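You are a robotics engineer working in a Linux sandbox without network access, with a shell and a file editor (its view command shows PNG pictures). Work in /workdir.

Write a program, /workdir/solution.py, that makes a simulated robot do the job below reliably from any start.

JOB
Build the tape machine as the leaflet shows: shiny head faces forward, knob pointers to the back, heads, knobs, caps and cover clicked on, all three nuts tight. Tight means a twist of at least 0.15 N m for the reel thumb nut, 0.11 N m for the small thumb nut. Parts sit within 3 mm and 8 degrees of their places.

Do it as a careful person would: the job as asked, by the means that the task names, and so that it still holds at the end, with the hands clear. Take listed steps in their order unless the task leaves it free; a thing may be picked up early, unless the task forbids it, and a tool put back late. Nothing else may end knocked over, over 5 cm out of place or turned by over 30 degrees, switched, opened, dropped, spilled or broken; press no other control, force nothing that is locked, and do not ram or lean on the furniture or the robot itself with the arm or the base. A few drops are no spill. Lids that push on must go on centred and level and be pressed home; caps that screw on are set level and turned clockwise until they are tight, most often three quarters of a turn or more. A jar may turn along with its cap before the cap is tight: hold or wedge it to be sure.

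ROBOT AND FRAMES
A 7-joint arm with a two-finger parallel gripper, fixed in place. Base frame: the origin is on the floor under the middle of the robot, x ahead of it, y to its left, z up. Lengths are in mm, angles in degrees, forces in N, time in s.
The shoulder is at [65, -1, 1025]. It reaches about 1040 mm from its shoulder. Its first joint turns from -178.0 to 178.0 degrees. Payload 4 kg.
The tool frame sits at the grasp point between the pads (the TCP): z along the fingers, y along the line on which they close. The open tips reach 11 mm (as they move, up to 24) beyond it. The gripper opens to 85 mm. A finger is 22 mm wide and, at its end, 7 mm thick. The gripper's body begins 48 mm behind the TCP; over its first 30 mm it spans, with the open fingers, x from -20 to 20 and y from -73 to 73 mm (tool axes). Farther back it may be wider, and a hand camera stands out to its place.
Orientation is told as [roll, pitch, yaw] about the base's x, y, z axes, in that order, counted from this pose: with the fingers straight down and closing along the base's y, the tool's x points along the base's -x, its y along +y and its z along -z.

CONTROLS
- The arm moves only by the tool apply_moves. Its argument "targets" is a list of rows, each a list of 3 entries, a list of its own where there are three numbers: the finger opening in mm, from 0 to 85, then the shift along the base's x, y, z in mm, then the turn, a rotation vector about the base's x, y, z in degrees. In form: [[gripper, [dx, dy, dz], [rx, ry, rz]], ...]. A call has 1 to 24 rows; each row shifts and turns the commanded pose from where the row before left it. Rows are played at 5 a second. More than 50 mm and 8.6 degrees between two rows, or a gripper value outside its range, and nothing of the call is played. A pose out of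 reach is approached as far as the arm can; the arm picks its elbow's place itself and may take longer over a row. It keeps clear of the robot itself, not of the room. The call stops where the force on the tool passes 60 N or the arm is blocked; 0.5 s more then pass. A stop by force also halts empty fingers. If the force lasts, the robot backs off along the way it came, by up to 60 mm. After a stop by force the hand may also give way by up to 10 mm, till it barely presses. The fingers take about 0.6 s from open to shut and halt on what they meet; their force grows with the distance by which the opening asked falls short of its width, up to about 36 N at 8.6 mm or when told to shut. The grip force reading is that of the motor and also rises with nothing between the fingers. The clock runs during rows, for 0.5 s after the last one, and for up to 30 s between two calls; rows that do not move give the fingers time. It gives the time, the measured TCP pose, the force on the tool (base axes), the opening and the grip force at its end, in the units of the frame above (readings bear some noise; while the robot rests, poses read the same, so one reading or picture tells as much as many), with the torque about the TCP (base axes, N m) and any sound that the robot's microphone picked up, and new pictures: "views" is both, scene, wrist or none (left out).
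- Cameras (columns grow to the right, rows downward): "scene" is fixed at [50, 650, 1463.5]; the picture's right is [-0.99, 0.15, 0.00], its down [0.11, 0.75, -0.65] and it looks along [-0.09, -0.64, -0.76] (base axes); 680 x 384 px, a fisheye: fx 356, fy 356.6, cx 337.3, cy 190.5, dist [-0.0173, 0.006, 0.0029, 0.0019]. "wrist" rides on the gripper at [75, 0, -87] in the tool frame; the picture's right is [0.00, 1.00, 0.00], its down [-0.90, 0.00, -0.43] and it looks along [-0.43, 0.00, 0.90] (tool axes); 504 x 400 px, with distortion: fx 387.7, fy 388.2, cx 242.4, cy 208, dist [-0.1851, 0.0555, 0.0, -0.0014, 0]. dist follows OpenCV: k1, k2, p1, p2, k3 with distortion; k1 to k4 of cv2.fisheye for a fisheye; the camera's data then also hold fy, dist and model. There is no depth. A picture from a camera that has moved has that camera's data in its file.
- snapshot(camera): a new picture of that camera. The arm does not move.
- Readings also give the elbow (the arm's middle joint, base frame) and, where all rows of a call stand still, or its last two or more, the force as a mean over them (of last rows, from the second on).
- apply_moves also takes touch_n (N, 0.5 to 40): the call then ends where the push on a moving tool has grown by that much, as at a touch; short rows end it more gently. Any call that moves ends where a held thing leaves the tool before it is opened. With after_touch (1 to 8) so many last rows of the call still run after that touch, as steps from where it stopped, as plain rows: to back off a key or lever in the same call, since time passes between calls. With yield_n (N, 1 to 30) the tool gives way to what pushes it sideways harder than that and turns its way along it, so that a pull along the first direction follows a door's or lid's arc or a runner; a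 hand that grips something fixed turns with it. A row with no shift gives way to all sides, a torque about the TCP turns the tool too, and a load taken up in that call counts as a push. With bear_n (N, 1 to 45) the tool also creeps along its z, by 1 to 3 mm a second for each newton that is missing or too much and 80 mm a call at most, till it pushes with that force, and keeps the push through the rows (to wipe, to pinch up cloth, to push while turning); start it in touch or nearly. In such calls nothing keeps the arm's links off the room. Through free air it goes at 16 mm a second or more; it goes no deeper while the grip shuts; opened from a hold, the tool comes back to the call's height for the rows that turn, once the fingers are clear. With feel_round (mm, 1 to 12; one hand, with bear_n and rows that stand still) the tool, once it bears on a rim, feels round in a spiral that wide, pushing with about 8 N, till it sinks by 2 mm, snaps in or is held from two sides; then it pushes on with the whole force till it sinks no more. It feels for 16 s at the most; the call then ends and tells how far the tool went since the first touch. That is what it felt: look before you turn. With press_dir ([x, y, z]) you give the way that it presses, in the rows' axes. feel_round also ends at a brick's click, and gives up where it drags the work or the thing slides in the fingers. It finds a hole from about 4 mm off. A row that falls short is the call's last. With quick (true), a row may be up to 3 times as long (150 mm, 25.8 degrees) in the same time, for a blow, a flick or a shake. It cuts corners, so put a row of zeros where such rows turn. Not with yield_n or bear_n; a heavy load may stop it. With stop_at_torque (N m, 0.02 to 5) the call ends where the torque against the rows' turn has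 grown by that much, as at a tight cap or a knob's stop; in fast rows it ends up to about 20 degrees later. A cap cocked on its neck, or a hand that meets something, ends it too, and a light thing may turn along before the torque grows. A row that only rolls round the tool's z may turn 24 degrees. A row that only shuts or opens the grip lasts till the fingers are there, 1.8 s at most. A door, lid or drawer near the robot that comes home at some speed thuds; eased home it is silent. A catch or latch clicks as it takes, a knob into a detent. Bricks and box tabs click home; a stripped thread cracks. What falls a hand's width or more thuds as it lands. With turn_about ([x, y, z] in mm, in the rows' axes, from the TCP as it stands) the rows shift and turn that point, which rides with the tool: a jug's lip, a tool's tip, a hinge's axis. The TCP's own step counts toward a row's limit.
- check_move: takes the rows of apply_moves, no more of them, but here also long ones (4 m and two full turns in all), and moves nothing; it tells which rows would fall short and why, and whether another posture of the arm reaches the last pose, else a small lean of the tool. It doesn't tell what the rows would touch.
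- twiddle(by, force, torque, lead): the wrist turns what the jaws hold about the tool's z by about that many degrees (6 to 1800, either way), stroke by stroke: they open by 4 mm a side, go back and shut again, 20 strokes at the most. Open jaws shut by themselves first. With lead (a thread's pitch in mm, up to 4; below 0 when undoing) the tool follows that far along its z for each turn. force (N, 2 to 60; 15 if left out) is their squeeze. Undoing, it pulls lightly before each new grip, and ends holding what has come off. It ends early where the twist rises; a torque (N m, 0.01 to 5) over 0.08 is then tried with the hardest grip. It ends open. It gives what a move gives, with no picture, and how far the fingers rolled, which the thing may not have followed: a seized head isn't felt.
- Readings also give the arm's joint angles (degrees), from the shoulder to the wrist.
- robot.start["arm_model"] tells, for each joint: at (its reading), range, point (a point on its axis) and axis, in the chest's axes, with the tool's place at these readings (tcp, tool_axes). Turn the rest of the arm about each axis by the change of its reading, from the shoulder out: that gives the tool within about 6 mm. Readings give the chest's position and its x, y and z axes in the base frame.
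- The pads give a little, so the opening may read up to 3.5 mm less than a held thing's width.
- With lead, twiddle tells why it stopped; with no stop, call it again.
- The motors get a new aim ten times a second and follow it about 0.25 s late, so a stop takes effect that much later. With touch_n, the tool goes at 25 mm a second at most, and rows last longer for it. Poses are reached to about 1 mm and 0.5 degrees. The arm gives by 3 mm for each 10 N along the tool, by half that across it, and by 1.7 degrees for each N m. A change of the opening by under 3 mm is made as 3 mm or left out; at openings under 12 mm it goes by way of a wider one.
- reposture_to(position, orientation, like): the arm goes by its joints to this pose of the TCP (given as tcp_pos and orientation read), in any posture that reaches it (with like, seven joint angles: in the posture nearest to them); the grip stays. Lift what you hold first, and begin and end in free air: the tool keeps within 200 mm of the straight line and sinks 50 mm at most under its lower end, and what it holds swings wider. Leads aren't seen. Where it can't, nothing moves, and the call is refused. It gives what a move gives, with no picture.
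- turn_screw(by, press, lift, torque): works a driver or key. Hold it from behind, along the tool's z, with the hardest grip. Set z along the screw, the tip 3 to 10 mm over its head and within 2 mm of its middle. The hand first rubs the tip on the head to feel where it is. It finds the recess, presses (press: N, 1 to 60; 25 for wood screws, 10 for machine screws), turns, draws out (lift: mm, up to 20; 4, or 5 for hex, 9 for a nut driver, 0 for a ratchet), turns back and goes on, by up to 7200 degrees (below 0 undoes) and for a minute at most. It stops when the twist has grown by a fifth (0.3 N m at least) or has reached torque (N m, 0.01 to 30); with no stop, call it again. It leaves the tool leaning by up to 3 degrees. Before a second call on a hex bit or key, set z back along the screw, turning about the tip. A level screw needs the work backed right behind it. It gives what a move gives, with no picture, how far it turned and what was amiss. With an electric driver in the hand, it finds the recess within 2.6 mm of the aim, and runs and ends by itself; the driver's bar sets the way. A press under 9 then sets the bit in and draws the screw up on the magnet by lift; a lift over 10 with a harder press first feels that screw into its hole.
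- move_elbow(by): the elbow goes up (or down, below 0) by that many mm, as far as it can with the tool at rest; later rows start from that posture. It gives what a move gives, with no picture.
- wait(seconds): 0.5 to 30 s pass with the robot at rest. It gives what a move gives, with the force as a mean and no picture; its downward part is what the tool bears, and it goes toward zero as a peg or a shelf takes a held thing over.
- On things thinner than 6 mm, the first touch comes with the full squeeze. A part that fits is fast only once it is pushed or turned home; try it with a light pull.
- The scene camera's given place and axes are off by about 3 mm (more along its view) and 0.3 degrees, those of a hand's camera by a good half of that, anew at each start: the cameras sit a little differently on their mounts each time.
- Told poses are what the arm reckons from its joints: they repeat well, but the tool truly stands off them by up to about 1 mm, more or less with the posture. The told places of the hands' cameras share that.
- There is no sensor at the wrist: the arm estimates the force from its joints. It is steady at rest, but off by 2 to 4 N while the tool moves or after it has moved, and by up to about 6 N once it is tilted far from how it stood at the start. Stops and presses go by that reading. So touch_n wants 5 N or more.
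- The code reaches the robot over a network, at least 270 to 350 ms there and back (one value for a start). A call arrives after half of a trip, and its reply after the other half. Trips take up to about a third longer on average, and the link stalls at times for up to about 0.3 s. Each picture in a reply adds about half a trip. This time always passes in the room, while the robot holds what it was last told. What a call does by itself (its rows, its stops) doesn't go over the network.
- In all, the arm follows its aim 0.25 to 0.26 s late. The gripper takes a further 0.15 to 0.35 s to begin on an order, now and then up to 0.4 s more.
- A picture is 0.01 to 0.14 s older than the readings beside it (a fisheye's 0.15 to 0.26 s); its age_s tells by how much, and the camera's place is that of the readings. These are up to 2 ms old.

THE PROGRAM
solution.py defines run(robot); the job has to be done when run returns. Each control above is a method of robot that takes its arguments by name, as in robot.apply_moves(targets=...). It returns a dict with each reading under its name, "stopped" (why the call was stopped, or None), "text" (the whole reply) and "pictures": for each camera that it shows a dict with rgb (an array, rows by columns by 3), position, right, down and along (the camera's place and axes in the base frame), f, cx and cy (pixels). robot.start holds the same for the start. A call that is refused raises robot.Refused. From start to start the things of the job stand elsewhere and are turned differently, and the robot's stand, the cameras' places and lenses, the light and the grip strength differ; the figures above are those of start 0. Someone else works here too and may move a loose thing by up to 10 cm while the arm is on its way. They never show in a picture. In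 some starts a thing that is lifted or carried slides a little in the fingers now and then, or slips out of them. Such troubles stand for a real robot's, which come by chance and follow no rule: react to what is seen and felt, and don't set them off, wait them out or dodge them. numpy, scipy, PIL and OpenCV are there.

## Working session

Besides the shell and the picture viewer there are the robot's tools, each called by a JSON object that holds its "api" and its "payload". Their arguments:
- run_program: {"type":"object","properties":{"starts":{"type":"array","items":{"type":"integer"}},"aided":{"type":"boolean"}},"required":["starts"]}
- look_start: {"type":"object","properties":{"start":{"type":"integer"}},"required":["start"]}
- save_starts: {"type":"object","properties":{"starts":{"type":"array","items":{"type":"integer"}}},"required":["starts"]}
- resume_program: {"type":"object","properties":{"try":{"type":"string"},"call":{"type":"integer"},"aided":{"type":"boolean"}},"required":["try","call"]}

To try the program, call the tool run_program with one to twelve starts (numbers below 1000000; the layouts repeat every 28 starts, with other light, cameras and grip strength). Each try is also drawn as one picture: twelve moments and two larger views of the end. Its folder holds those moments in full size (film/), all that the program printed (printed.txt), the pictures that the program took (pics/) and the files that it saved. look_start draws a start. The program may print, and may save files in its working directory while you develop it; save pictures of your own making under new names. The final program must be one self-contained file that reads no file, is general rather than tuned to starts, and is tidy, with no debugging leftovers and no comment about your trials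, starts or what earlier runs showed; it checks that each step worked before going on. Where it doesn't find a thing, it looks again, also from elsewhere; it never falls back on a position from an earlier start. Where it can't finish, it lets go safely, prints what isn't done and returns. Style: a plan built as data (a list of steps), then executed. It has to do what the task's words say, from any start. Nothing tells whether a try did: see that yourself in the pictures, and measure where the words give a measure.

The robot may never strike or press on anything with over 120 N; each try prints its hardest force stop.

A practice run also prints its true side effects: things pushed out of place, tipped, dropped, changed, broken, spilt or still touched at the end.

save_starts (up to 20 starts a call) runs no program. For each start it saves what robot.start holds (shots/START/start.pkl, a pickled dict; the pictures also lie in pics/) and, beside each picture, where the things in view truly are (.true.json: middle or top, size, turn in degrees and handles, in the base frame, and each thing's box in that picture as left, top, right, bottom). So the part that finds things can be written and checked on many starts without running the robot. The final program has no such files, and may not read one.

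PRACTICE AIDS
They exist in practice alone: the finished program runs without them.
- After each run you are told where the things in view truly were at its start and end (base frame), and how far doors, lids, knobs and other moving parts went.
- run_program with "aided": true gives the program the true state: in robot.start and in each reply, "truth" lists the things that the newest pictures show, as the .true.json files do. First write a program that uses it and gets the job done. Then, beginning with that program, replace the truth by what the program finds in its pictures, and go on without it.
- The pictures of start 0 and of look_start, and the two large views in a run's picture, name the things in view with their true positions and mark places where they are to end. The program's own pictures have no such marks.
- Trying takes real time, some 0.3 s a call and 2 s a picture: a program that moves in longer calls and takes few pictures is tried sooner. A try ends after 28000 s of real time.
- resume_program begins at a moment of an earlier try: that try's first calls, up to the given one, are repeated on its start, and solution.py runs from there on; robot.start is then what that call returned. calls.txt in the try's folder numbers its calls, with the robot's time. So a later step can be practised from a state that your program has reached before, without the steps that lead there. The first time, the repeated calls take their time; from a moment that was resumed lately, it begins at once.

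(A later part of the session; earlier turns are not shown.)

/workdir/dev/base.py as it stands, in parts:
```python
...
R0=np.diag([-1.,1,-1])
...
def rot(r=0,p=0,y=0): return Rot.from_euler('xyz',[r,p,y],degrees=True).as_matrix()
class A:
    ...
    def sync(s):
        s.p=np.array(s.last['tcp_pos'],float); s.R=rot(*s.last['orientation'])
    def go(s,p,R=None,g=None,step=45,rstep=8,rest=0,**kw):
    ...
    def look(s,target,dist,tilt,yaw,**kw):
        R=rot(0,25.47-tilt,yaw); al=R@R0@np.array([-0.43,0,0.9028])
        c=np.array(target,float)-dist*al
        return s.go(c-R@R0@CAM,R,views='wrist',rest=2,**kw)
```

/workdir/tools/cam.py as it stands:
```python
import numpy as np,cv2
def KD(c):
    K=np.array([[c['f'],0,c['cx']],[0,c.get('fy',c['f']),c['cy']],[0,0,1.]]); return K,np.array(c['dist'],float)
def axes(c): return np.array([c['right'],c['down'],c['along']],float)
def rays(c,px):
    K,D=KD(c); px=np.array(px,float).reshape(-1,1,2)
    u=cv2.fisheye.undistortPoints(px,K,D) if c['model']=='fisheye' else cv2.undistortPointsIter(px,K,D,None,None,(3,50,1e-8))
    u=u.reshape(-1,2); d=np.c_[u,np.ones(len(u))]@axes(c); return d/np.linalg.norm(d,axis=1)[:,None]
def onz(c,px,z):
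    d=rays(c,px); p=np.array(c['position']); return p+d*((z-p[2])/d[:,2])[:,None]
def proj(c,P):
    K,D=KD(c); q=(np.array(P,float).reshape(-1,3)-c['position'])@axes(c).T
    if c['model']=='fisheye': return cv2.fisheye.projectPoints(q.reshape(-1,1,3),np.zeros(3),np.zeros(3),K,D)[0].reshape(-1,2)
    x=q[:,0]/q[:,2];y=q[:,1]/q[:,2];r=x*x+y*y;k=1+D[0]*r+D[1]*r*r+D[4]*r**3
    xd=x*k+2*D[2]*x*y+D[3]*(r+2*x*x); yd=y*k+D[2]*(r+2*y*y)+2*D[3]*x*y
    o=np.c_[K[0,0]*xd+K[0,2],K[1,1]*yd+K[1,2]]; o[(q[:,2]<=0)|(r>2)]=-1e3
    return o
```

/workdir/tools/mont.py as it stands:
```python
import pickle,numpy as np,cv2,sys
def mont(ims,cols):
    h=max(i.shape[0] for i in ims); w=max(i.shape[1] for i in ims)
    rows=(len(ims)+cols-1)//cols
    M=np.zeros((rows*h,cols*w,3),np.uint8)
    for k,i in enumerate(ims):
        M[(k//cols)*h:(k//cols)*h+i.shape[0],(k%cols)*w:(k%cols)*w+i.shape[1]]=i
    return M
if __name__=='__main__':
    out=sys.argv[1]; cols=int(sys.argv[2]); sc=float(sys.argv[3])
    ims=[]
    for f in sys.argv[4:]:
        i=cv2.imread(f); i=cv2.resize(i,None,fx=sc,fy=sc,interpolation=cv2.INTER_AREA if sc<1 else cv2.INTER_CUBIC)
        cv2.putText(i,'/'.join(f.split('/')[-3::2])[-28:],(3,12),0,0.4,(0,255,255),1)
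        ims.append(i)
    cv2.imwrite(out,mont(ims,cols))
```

View /workdir/v/a.png

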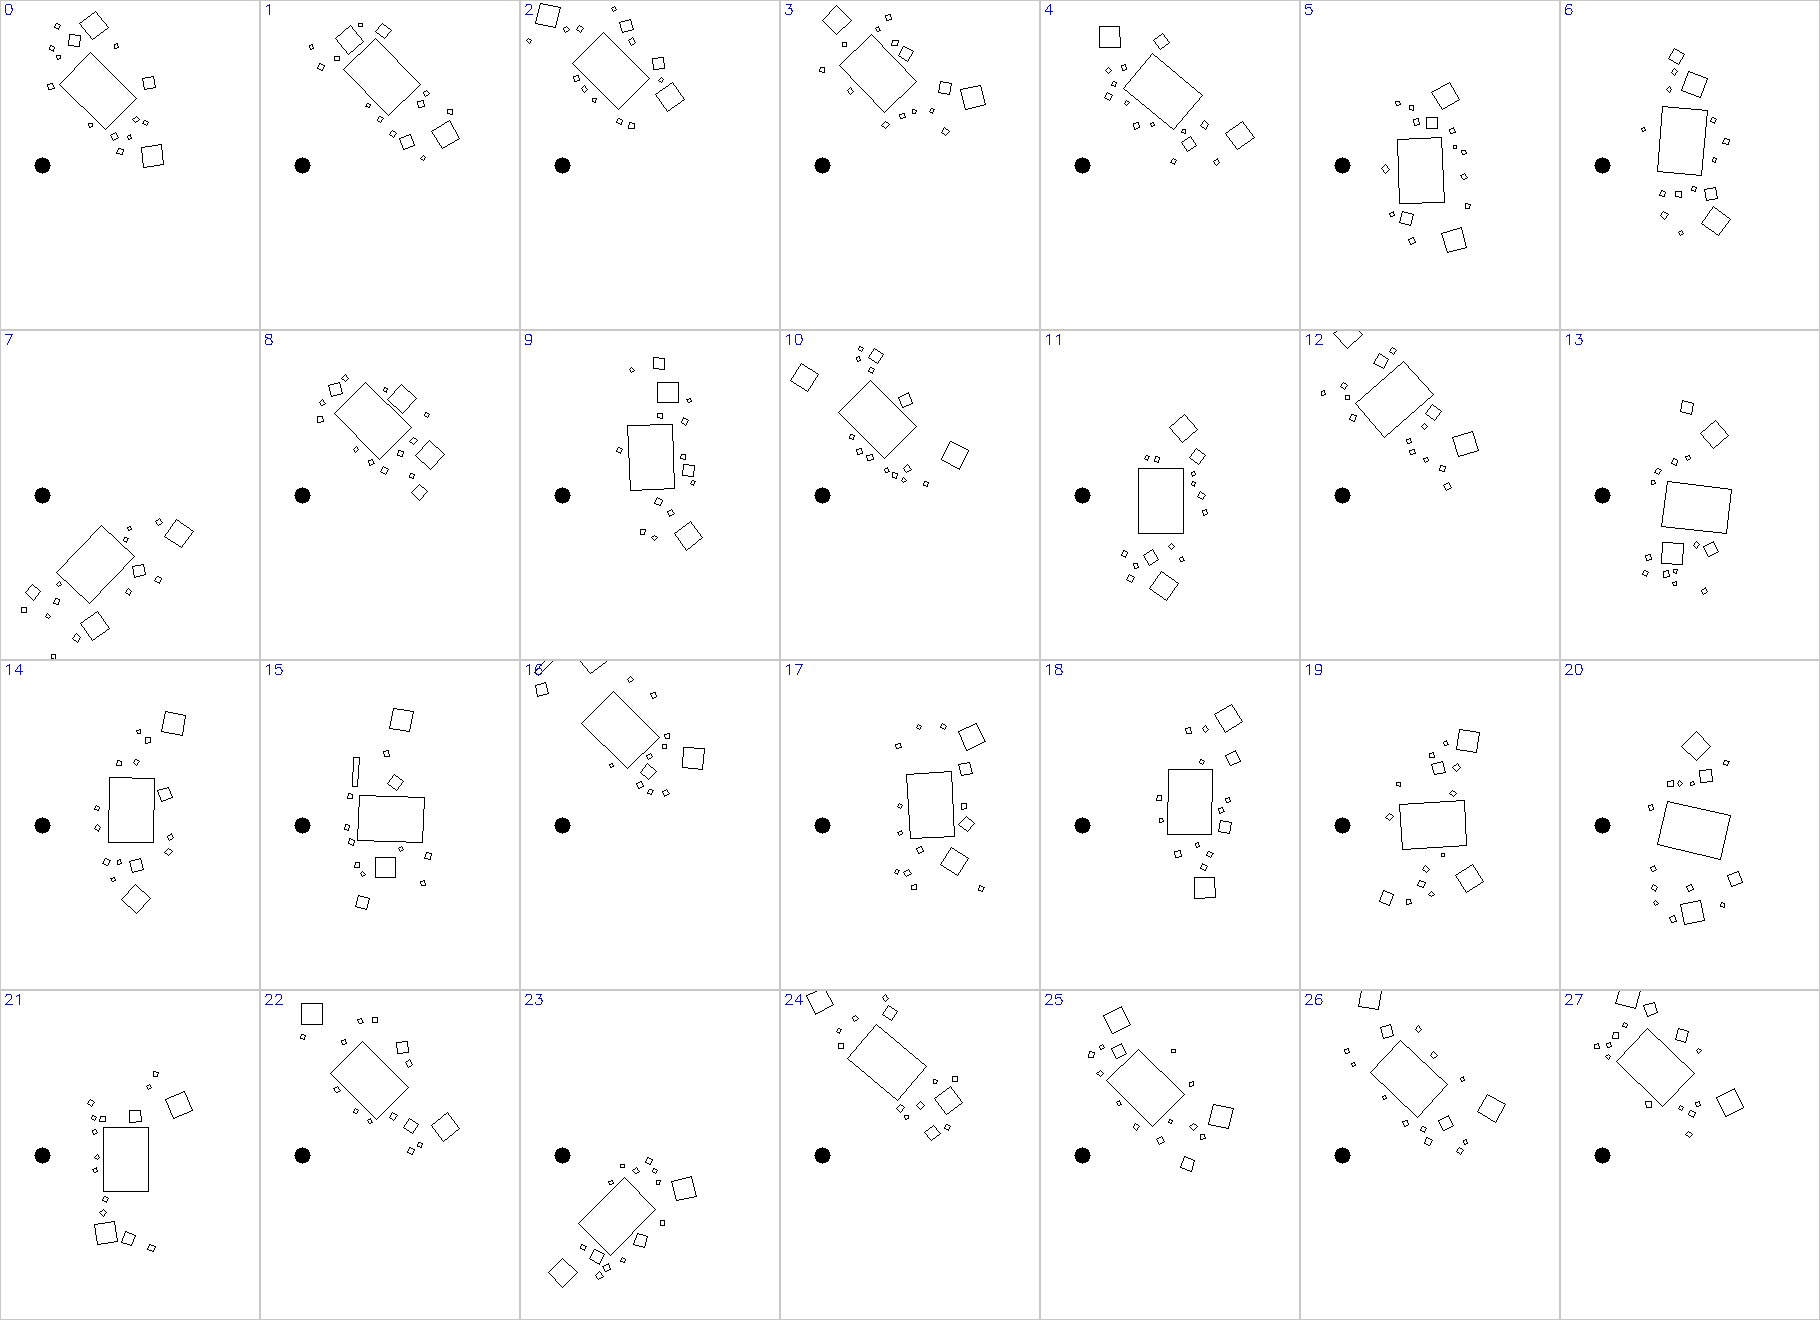

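View /workdir/v/b.jpg

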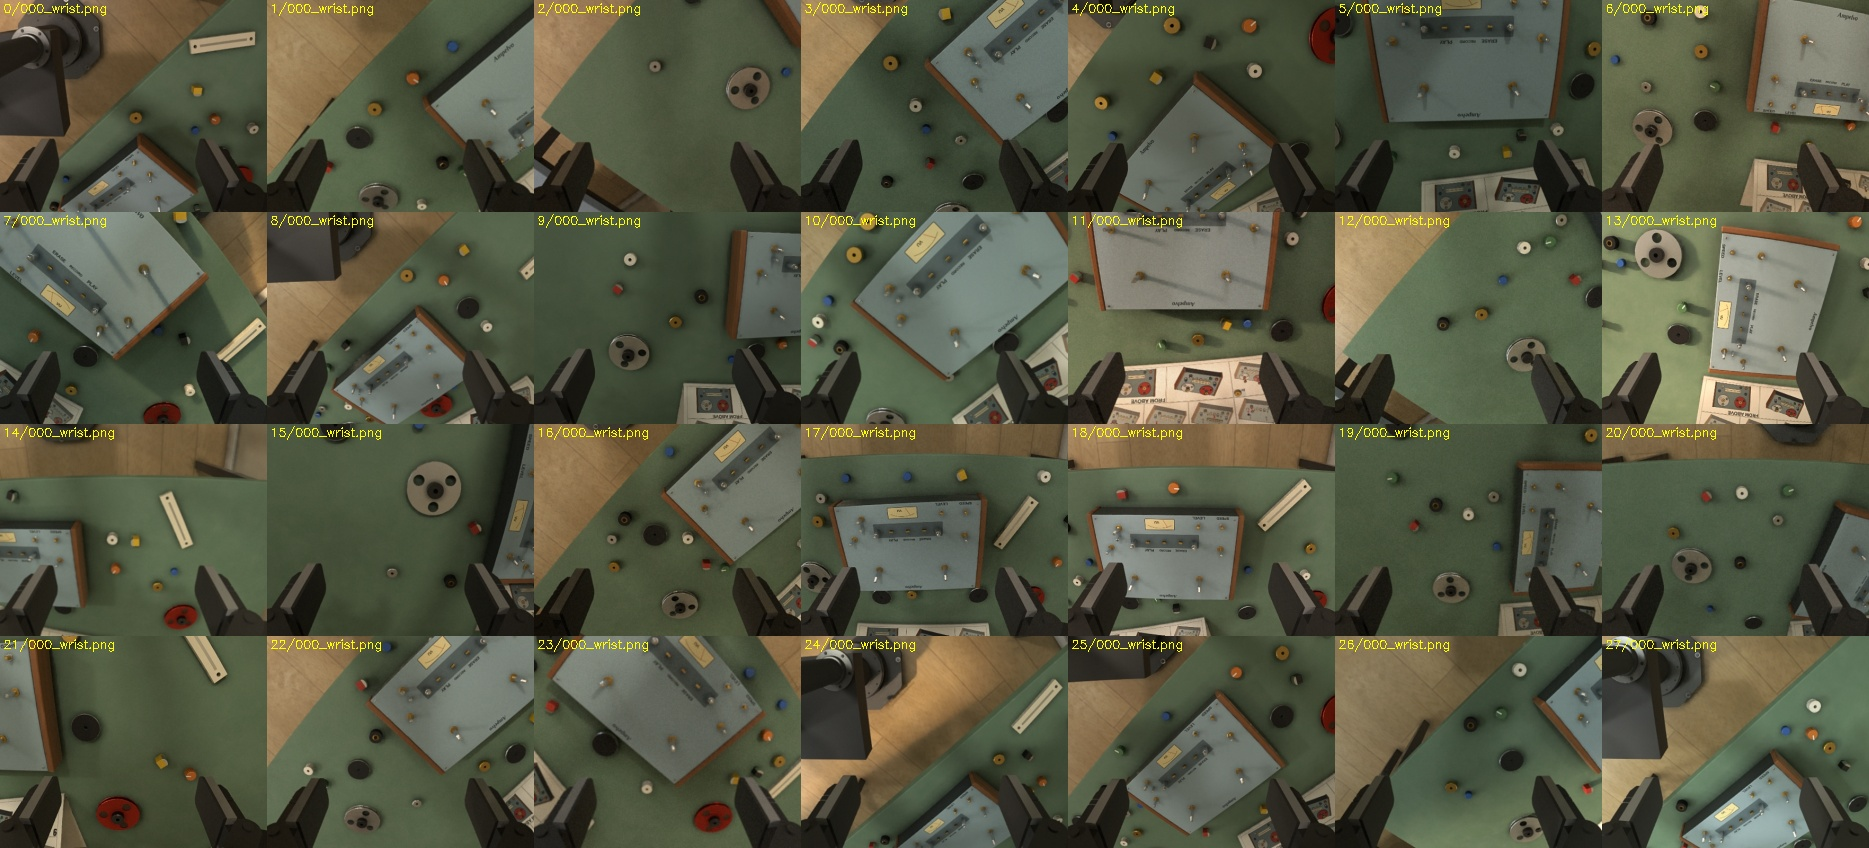

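```bash
cd /workdir
cat dev/base.py - > solution.py <<'E'
def run(robot):
    import os; print(os.getcwd())
    a=A(robot); log=[]; things={}
    def rec(tag,r):
        log.append((tag,{k:v for k,v in r.items()}))
        for t in r.get('truth',[]): things[(t['name'],tuple(t['centre']))]=t
    rec('start',robot.start)
    ch=[t for t in things.values() if 'chassis' in t['name']][0]; c=np.array(ch['centre'])
    az=np.degrees(np.arctan2(c[1],c[0]-60))
    pol=lambda r,az,z:np.array([60+r*np.cos(np.radians(az)),r*np.sin(np.radians(az)),z])
    a.go([*a.p[:2],1110])
    a0=np.degrees(np.arctan2(a.p[1],a.p[0]-60))
    a.last=robot.reposture_to(position=list(pol(400,a0,1110)),orientation=[0,0,(a0)%360-180],like=[a0,15,0,80,0,85,0]); a.sync(); print(a.last['text'])
    for r,d in [(350,-60),(350,0),(350,60),(660,56),(660,28),(660,0),(660,-28),(660,-56)]:
        if r==350 and d==-60: a.go(pol(400,(az+d+a0)/2,1110),rot(0,0,(az+d+a0)/2-180))
        rec('survey',a.look(pol(r,az+d,740),450,0,az+d-180)); print(a.last['joint angles'],a.last['tcp_pos'],np.round(a.p))
    if abs(c[0]-455)<2 and abs(c[1]+30)<2:
        for g in (60,40,28,20,10,0,85):
            rec('grip',a.go(pol(450,-50,1000),rot(0,0,-230),g=g,rest=5,views='wrist'))
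        for yaw in (-180,-120,-60,-120,-180,-240,-300,-240,-180):
            rec('chassis',a.look([c[0]-20,c[1],796],300 if len(log)<21 else 230,25.47,yaw))
        for t in list(things.values()):
            p=np.array(t['centre'])
            if t['size'][0]>200 or p[2]>760: continue
            z=np.degrees(np.arctan2(p[1],p[0]-60))
            a.go([*a.p[:2],930])
            a.go(pol(400,z,930),rot(0,0,z-90))
            rec('part '+t['name'],a.look(p,230,25.47,z-90))
            rec('part '+t['name'],a.go([p[0],p[1],850]-rot(0,0,z-50)@R0@[25,0,0],rot(0,0,z-50),views='wrist',rest=2))
    pickle.dump((log,list(things.values())),open('log.pkl','wb'))
E
```

```text
(no output)
```

{"api": "run_program", "payload": {"starts": [11,5], "aided": true}}

```text
start 11: the program ran to its end; ended at 248 s after 99 calls; force stops 0; side effects: none; picture: runs/005_start11/film.png
truly, at the start (base frame, mm): tape machine chassis middle [455.0, -30.0, 792.0], turned -90.0 degrees; reel platter middle [638.0, 191.0, 745.0], turned -128.0 degrees; full reel middle [567.0, 332.0, 752.0], turned -139.0 degrees; guide roller middle [435.0, 177.0, 749.0], turned 79.0 degrees; reel platter middle [404.0, -312.0, 745.0], turned -148.0 degrees; empty reel middle [469.0, -454.0, 752.0], turned 145.0 degrees; guide roller middle [272.0, -295.0, 749.0], turned -26.0 degrees; rubber pinch roller middle [302.0, -418.0, 749.0], turned 64.0 degrees; roller cap middle [618.0, 106.0, 746.0], turned -68.0 degrees; reel thumb nut middle [657.0, -3.0, 747.0], turned -36.0 degrees; roller cap middle [559.0, -321.0, 746.0], turned 113.0 degrees; level knob middle [674.0, -87.0, 749.0], turned 107.0 degrees; erase head middle [385.0, 187.0, 750.0], turned 147.0 degrees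; record head middle [508.0, -257.0, 750.0], turned -136.0 degrees; playback head middle [617.0, 57.0, 750.0], turned -21.0 degrees; small thumb nut middle [330.0, -353.0, 746.0], turned 11.0 degrees
truly, at the end (base frame, mm): tape machine chassis middle [455.0, -30.0, 792.0], turned -90.0 degrees; reel platter middle [638.0, 191.0, 745.0], turned -128.0 degrees; full reel middle [567.0, 332.0, 752.0], turned -139.0 degrees; guide roller middle [435.0, 177.0, 749.0], turned 79.0 degrees; reel platter middle [404.0, -312.0, 745.0], turned -148.0 degrees; empty reel middle [469.0, -454.0, 752.0], turned 145.0 degrees; guide roller middle [272.0, -295.0, 749.0], turned -26.0 degrees; rubber pinch roller middle [302.0, -418.0, 749.0], turned 64.0 degrees; speed knob middle [468.0, 317.0, 749.0], turned 89.0 degrees; erase head middle [385.0, 187.0, 750.0], turned 147.0 degrees; record head middle [508.0, -257.0, 750.0], turned -136.0 degrees; small thumb nut middle [330.0, -353.0, 746.0], turned 11.0 degrees; head cover middle [303.0, 28.0, 745.0], turned -99.0 degrees
/workdir/runs/005_start11
t: 10.2
tcp_pos: [459.9, -7.5, 1110.4]
orientation: [0.0, 0.0, 178.9]
force: [0.9, 0.3, 1.4]
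torque: [0.04, 0.2, 0.11]
gripper_width: 85.0
finger_force: 0.1
joint angles: [-3.1, 11.9, -2.4, 81.2, 0.5, 86.9, -0.4]
elbow: [146.0, -10.0, 1437.0]
chest position: [0.2, 0.1, 1024.8]
chest axes: [[1.0, 0.0, 0.0], [0.0, 1.0, 0.0], [0.0, 0.0, 1.0]]
[-27.5, -19.9, 24.3, 120.2, 16.5, 53.6, -18.9] [198.0, -288.7, 1079.1] [ 198. -288. 1079.]
[0.4, -16.6, 3.6, 119.4, 2.0, 51.8, -2.1] [378.7, -24.6, 1078.8] [ 379.  -24. 1079.]
[28.0, -17.6, -18.2, 119.0, -11.6, 52.9, 14.0] [240.0, 263.1, 1079.4] [ 240.  264. 1079.]
[38.0, 28.0, -23.1, 71.5, 15.1, 57.5, -9.8] [450.0, 493.1, 1078.8] [ 451.  494. 1079.]
[14.9, 26.7, -14.2, 72.2, 9.0, 56.2, -6.0] [636.1, 251.0, 1078.8] [ 637.  253. 1079.]
[-7.8, 26.2, -5.0, 72.1, 2.7, 56.3, -1.4] [687.2, -49.2, 1078.9] [ 688.  -48. 1079.]
[-29.9, 26.1, 4.7, 72.0, -3.2, 56.5, 2.4] [591.5, -338.6, 1078.7] [ 592. -337. 1079.]
[-52.4, 26.2, 14.0, 72.4, -9.3, 56.7, 6.6] [370.8, -548.2, 1078.5] [ 372. -547. 1079.]

start 5: the program ran to its end; ended at 34 s after 11 calls; force stops 0; side effects: none; picture: runs/005_start5/film.png
truly, at the start (base frame, mm): tape machine chassis middle [453.0, -29.0, 792.0], turned -88.0 degrees; reel platter middle [511.0, 209.0, 745.0], turned -179.0 degrees; full reel middle [578.0, 345.0, 752.0], turned -59.0 degrees; guide roller middle [612.0, 171.0, 749.0], turned 19.0 degrees; reel platter middle [382.0, -269.0, 745.0], turned 75.0 degrees; empty reel middle [621.0, -376.0, 752.0], turned 16.0 degrees; guide roller middle [670.0, -57.0, 749.0], turned -148.0 degrees; rubber pinch roller middle [276.0, -20.0, 749.0], turned -136.0 degrees; reel thumb nut middle [433.0, 215.0, 747.0], turned 98.0 degrees; roller cap middle [340.0, 309.0, 746.0], turned 101.0 degrees; speed knob middle [408.0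, 286.0, 749.0], turned 178.0 degrees; reel thumb nut middle [409.0, -380.0, 747.0], turned -69.0 degrees; level knob middle [688.0, -207.0, 749.0], turned -97.0 degrees; erase head middle [625.0, 91.0, 750.0], turned -90.0 degrees; record head middle [311.0, -246.0, 750.0], turned -71.0 degrees; playback head middle [670.0, 63.0, 750.0], turned -171.0 degrees
truly, at the end (base frame, mm): tape machine chassis middle [453.0, -29.0, 792.0], turned -88.0 degrees; reel platter middle [511.0, 209.0, 745.0], turned -179.0 degrees; full reel middle [578.0, 345.0, 752.0], turned -59.0 degrees; guide roller middle [612.0, 171.0, 749.0], turned 19.0 degrees; reel platter middle [382.0, -269.0, 745.0], turned 75.0 degrees; empty reel middle [621.0, -376.0, 752.0], turned 16.0 degrees; guide roller middle [670.0, -57.0, 749.0], turned -148.0 degrees; rubber pinch roller middle [276.0, -20.0, 749.0], turned -136.0 degrees; reel thumb nut middle [433.0, 215.0, 747.0], turned 98.0 degrees; roller cap middle [340.0, 309.0, 746.0], turned 101.0 degrees; speed knob middle [408.0, 286.0, 749.0], turned 178.0 degrees; reel thumb nut middle [409.0, -380.0, 747.0], turned -69.0 degrees; roller cap middle [424.0, -498.0, 746.0], turned -24.0 degrees; erase head middle [625.0, 91.0, 750.0], turned -90.0 degrees; record head middle [311.0, -246.0, 750.0], turned -71.0 degrees; playback head middle [670.0, 63.0, 750.0], turned -171.0 degrees
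/workdir/runs/005_start5
t: 9.1
tcp_pos: [458.1, -35.8, 1109.6]
orientation: [0.2, 0.1, 174.7]
force: [0.5, 0.8, 2.7]
torque: [-0.04, 0.05, 0.12]
gripper_width: 85.3
finger_force: 0.1
joint angles: [-6.1, 11.8, -1.3, 81.4, 0.5, 86.7, -0.4]
elbow: [145.0, -15.0, 1437.1]
chest position: [-0.2, -0.1, 1024.9]
chest axes: [[1.0, 0.0, 0.0], [0.0, 1.0, 0.0], [0.0, 0.0, 1.0]]
[-18.7, -21.5, 29.3, 120.1, 20.7, 55.3, -23.9] [198.8, -288.0, 1079.5] [ 199. -288. 1079.]
[8.9, -17.0, 9.6, 119.5, 4.9, 52.0, -5.3] [379.0, -23.6, 1079.1] [ 379.  -24. 1079.]
[37.3, -17.0, -11.9, 119.1, -8.1, 52.4, 10.3] [239.4, 263.7, 1079.7] [ 240.  264. 1079.]
[42.7, 27.3, -14.6, 70.9, 8.7, 57.5, -5.4] [449.9, 494.6, 1079.2] [ 450.  495. 1079.]
[19.8, 26.4, -5.9, 71.6, 3.2, 56.8, -1.9] [636.2, 252.9, 1079.5] [ 636.  254. 1079.]
[-3.1, 26.1, 2.7, 71.9, -2.5, 56.6, 2.2] [688.0, -47.1, 1079.4] [ 688.  -46. 1079.]
[-25.6, 26.2, 11.7, 72.0, -7.9, 57.0, 6.0] [593.1, -335.9, 1079.3] [ 593. -336. 1079.]
[-48.1, 26.7, 20.7, 72.1, -13.3, 57.7, 9.4] [373.3, -547.4, 1079.4] [ 373. -547. 1079.]
```

```bash
cd /workdir; cat > tools/v1.py <<'E'
import pickle,cv2,numpy as np,sys
sys.path.insert(0,'tools')
from mont import mont
from cam import *
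log,T=pickle.load(open('runs/005_start11/log.pkl','rb'))
for t in T:
    if t['centre'][2]>760: print(t)
P=[t for t in T if t['size'][0]<200 and t['centre'][2]<=760]
ims=[];k=0
for tag,r in log:
    if tag.startswith('part'):
        t=P[k//2];k+=1;c=r['pictures']['wrist']
        u=proj(c,t['centre'])[0]; d=np.linalg.norm(c['position']-t['centre']); h=int(max(18,t['size'][0]*.62)*388/d)
        im=cv2.getRectSubPix(c['rgb'][...,::-1].copy(),(2*h,2*h),tuple(u))
        im=cv2.resize(im,(220,220),interpolation=cv2.INTER_CUBIC); ims.append(im)
cv2.imwrite('v/a.jpg',mont(ims,8))
cv2.imwrite('v/b.jpg',cv2.resize(mont([r['pictures']['wrist']['rgb'][...,::-1] for tag,r in log if tag in('survey','grip')],4),None,fx=.9,fy=.9))
print([r['gripper_width'] for tag,r in log if tag=='grip'])
E
python3 tools/v1.py
```

```text
{'name': 'tape machine chassis', 'centre': [455.0, -30.0, 792.0], 'size': [324.0, 224.0, 104.0], 'yaw': -90.0, 'tilt': 0, 'foot_top_z': [740.0, 844.0]}
{'name': 'tape machine leaflet', 'centre': [820.0, -19.0, 873.0], 'size': [420.0, 193.0, 265.0], 'yaw': -84.0, 'tilt': 0, 'foot_top_z': [740.0, 1005.0]}
{'name': 'head swab box', 'centre': [935.0, 570.0, 770.0], 'size': [130.0, 90.0, 60.0], 'yaw': -99.0, 'tilt': 0, 'foot_top_z': [740.0, 800.0]}
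[59.8, 39.9, 28.0, 19.9, 10.1, 0.0, 85.0]
```

View /workdir/v/a.jpg

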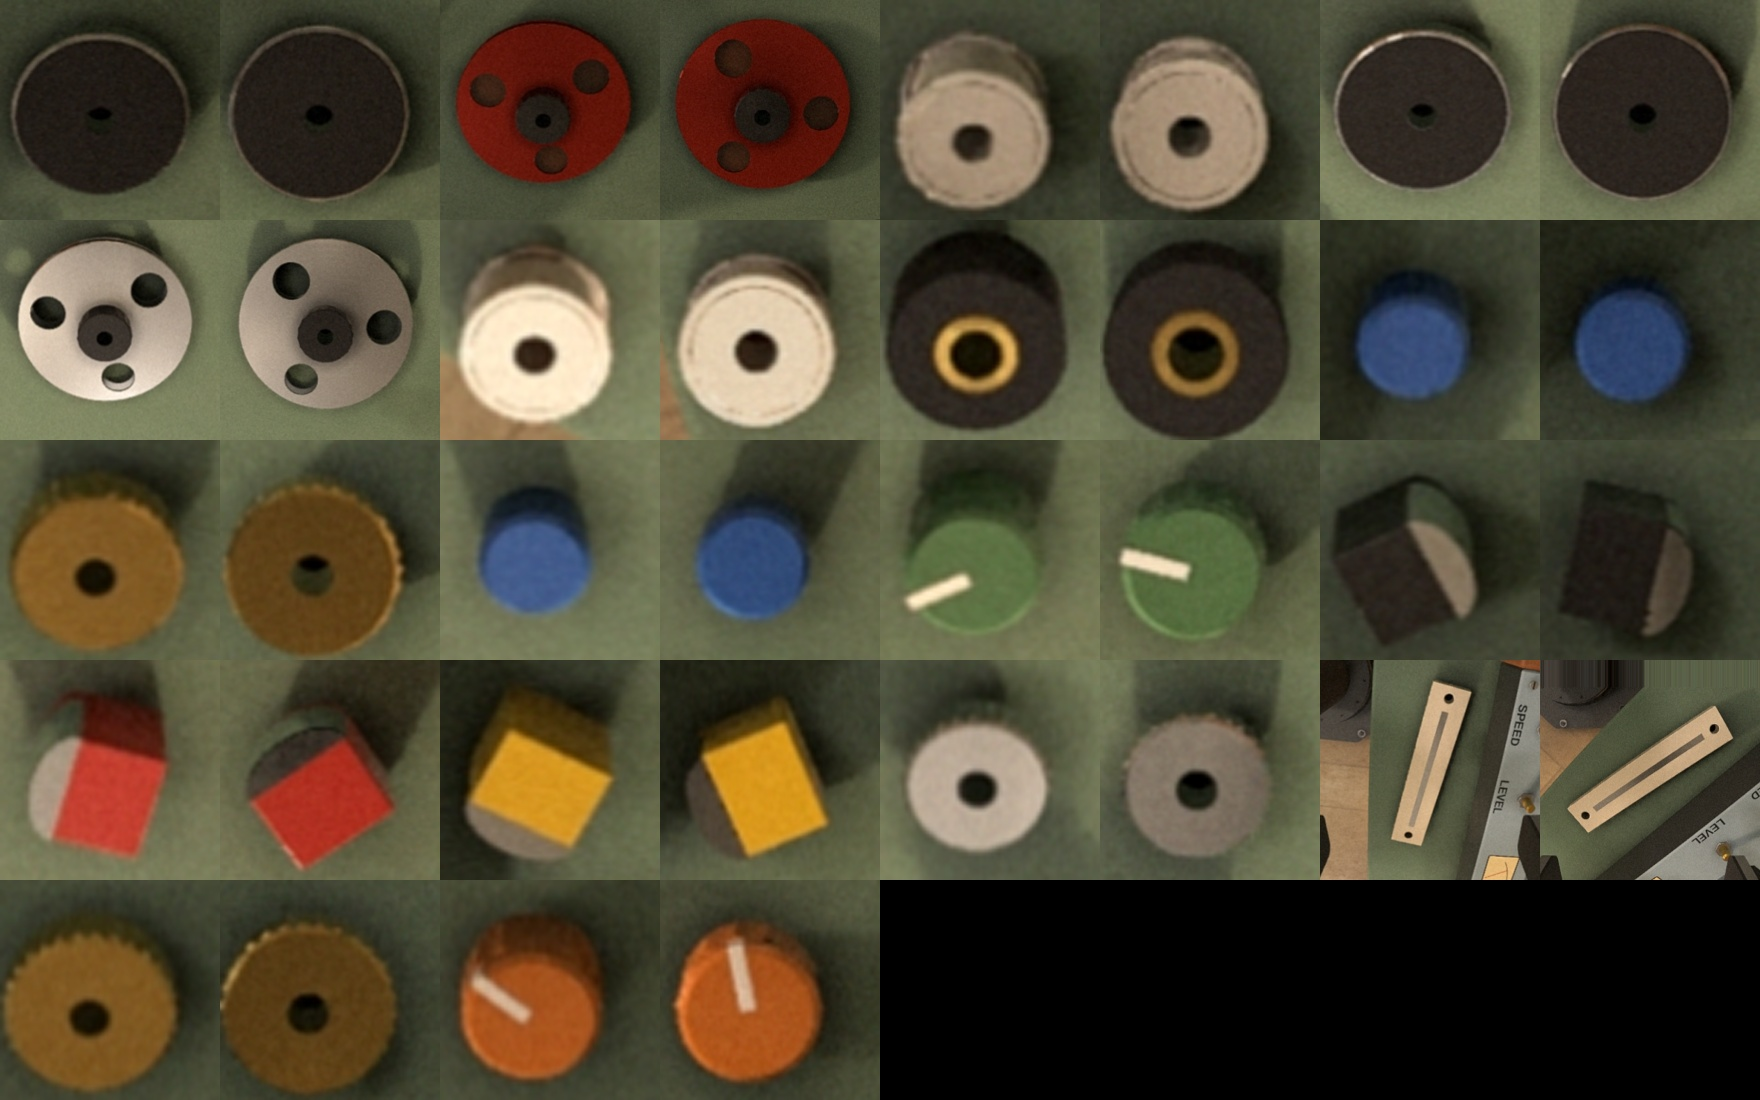

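View /workdir/v/b.jpg

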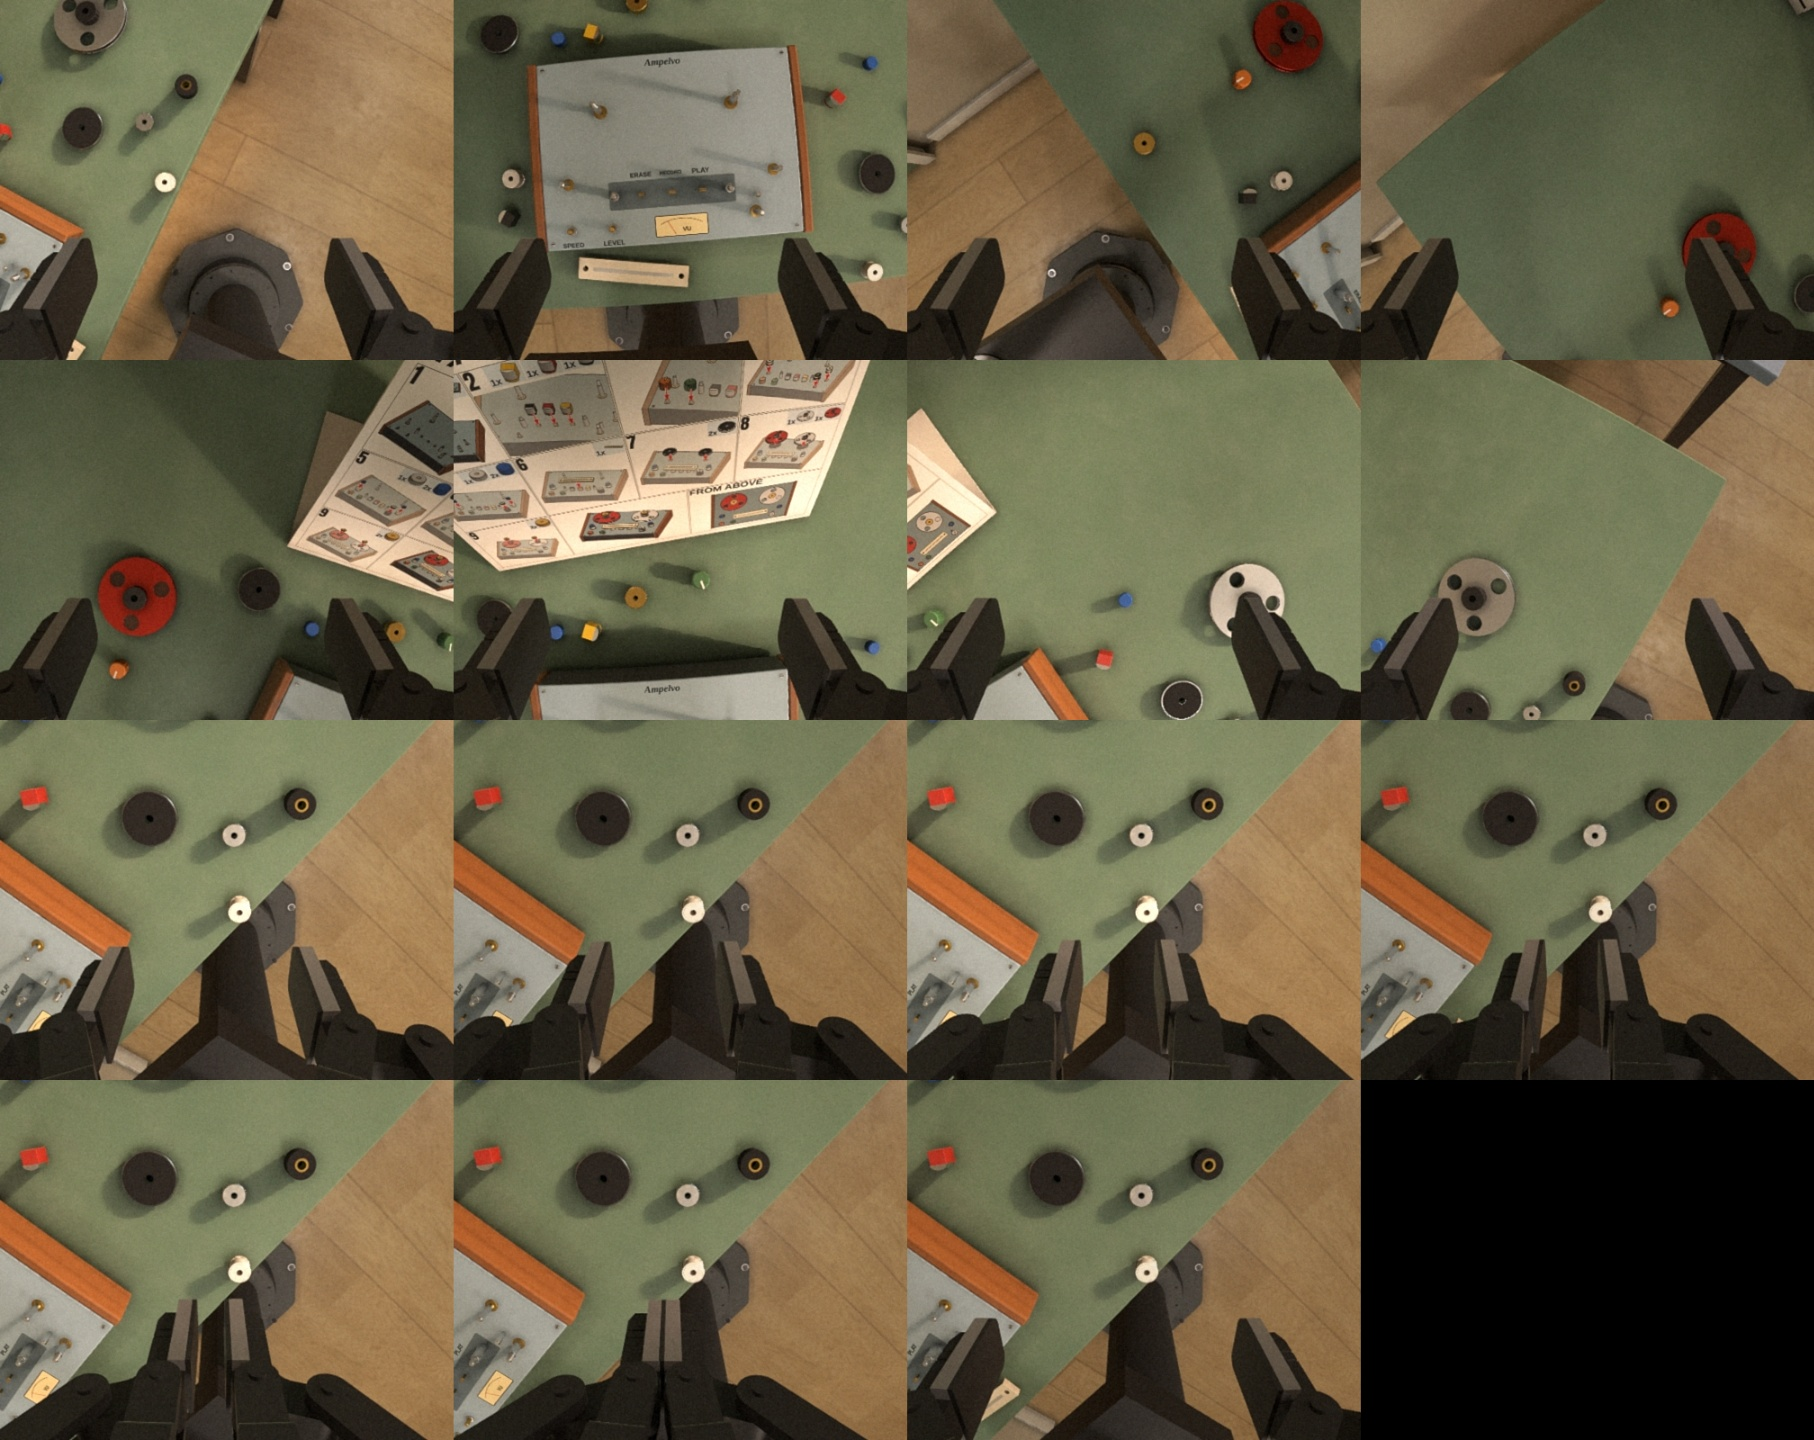

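```bash
cd /workdir
cat > tools/geo1.py <<'E'
import pickle,cv2,numpy as np,sys
sys.path.insert(0,'tools')
from cam import *
from mont import mont
from scipy.optimize import least_squares
from scipy.ndimage import map_coordinates
from scipy.spatial.transform import Rotation as Rot
log,T=pickle.load(open('runs/005_start11/log.pkl','rb'))
C=[r['pictures']['wrist'] for tag,r in log if tag=='chassis']
def fix(c,m):
    A=axes(c); u,_,v=np.linalg.svd(A); A=u@v; o=dict(c); o['position']=c['position']+m[:3]@A
    B=Rot.from_rotvec(np.radians(m[3:6])).as_matrix()@A
    o['right'],o['down'],o['along']=B; return o
def W(x,y,z): return np.stack([455+y,-30-x,z+0*x],-1).reshape(-1,3)
if __name__=='__main__':
    regs=[(-12,58,-108,-76),(-50,50,-34,-22),(-140,-55,-108,-99),(-45,45,-75,-68),(-45,45,-42,-36),(-30,30,90,108)]
    g=[np.meshgrid(np.arange(a,b,.7),np.arange(c,d,.7)) for a,b,c,d in regs]
    x=np.array([0,0,0,0,0,0,796.])
    for sg in (3,1.5,.8):
        G=[cv2.GaussianBlur(np.log(c['rgb'].astype(np.float32).mean(2)+10),(0,0),sg) for c in C]
        vis=[[ (lambda u:(u[:,0].min()>5)&(u[:,0].max()<498)&(u[:,1].min()>5)&(u[:,1].max()<395)&~np.any((u[:,1]>258)&((u[:,0]<115)|(u[:,0]>352))))(proj(c,W(X,Y,796))) for c in C] for X,Y in g]
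        def res(x):
            o=[]
            for (X,Y),vs in zip(g,vis):
                S=[map_coordinates(Gi,proj(fix(c,x),W(X,Y,x[6])).T[::-1],order=1,output=float) for c,Gi,v in zip(C,G,vs) if v]
                S=np.array(S); S-=S.mean(1,keepdims=True); S/=S.std(1,keepdims=True); o.append((S-S.mean(0)).ravel())
            return np.concatenate(o+[x[:3]*.3])
        x=least_squares(res,x,diff_step=None,jac='3-point',x_scale=[1,1,1,.2,.2,.2,1]).x; print(x.round(3),np.sum(vis,1))
    np.save('dev/m11.npy',x)
    X,Y=np.meshgrid(np.arange(-170,170,.2),np.arange(120,-120,-.2))
    S=[]
    for c in C:
        u=proj(fix(c,x),W(X,Y,x[6])).astype(np.float32).reshape(*X.shape,2)
        im=cv2.remap(c['rgb'][...,::-1].astype(np.float32),u,None,cv2.INTER_CUBIC,borderValue=(np.nan,)*3)
        im[(u[...,1]>258)&((u[...,0]<115)|(u[...,0]>352))]=np.nan; S.append(im)
    M=np.nan_to_num(np.nanmedian(S,0)).clip(0,255).astype(np.uint8)
    for v in range(-160,161,10):
        cv2.line(M,((v+170)*5,0),((v+170)*5,8),(0,255,255)); 
        if v%20==0: cv2.putText(M,str(v),((v+170)*5-10,20),0,.4,(0,255,255))
    cv2.imwrite('v/deck.png',M); cv2.imwrite('v/a.jpg',M)
E
python3 tools/geo1.py 2>&1 | tail
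```

```text
/workdir/tools/geo1.py:36: RuntimeWarning: All-NaN slice encountered
  M=np.nan_to_num(np.nanmedian(S,0)).clip(0,255).astype(np.uint8)
[ 3.57600e+00 -8.32700e+00  3.86800e+00  1.42000e-01  6.90000e-02
 -1.97000e-01  7.80914e+02] [7 9 4 9 9 6]
[ 2.92600e+00 -8.79200e+00  8.90000e+00  1.51000e-01 -6.10000e-02
  1.81000e-01  7.79923e+02] [7 9 4 9 9 6]
[ 2.84700e+00 -9.95100e+00  1.11930e+01  1.84000e-01 -7.80000e-02
  2.08000e-01  7.77583e+02] [7 9 4 9 9 6]
```

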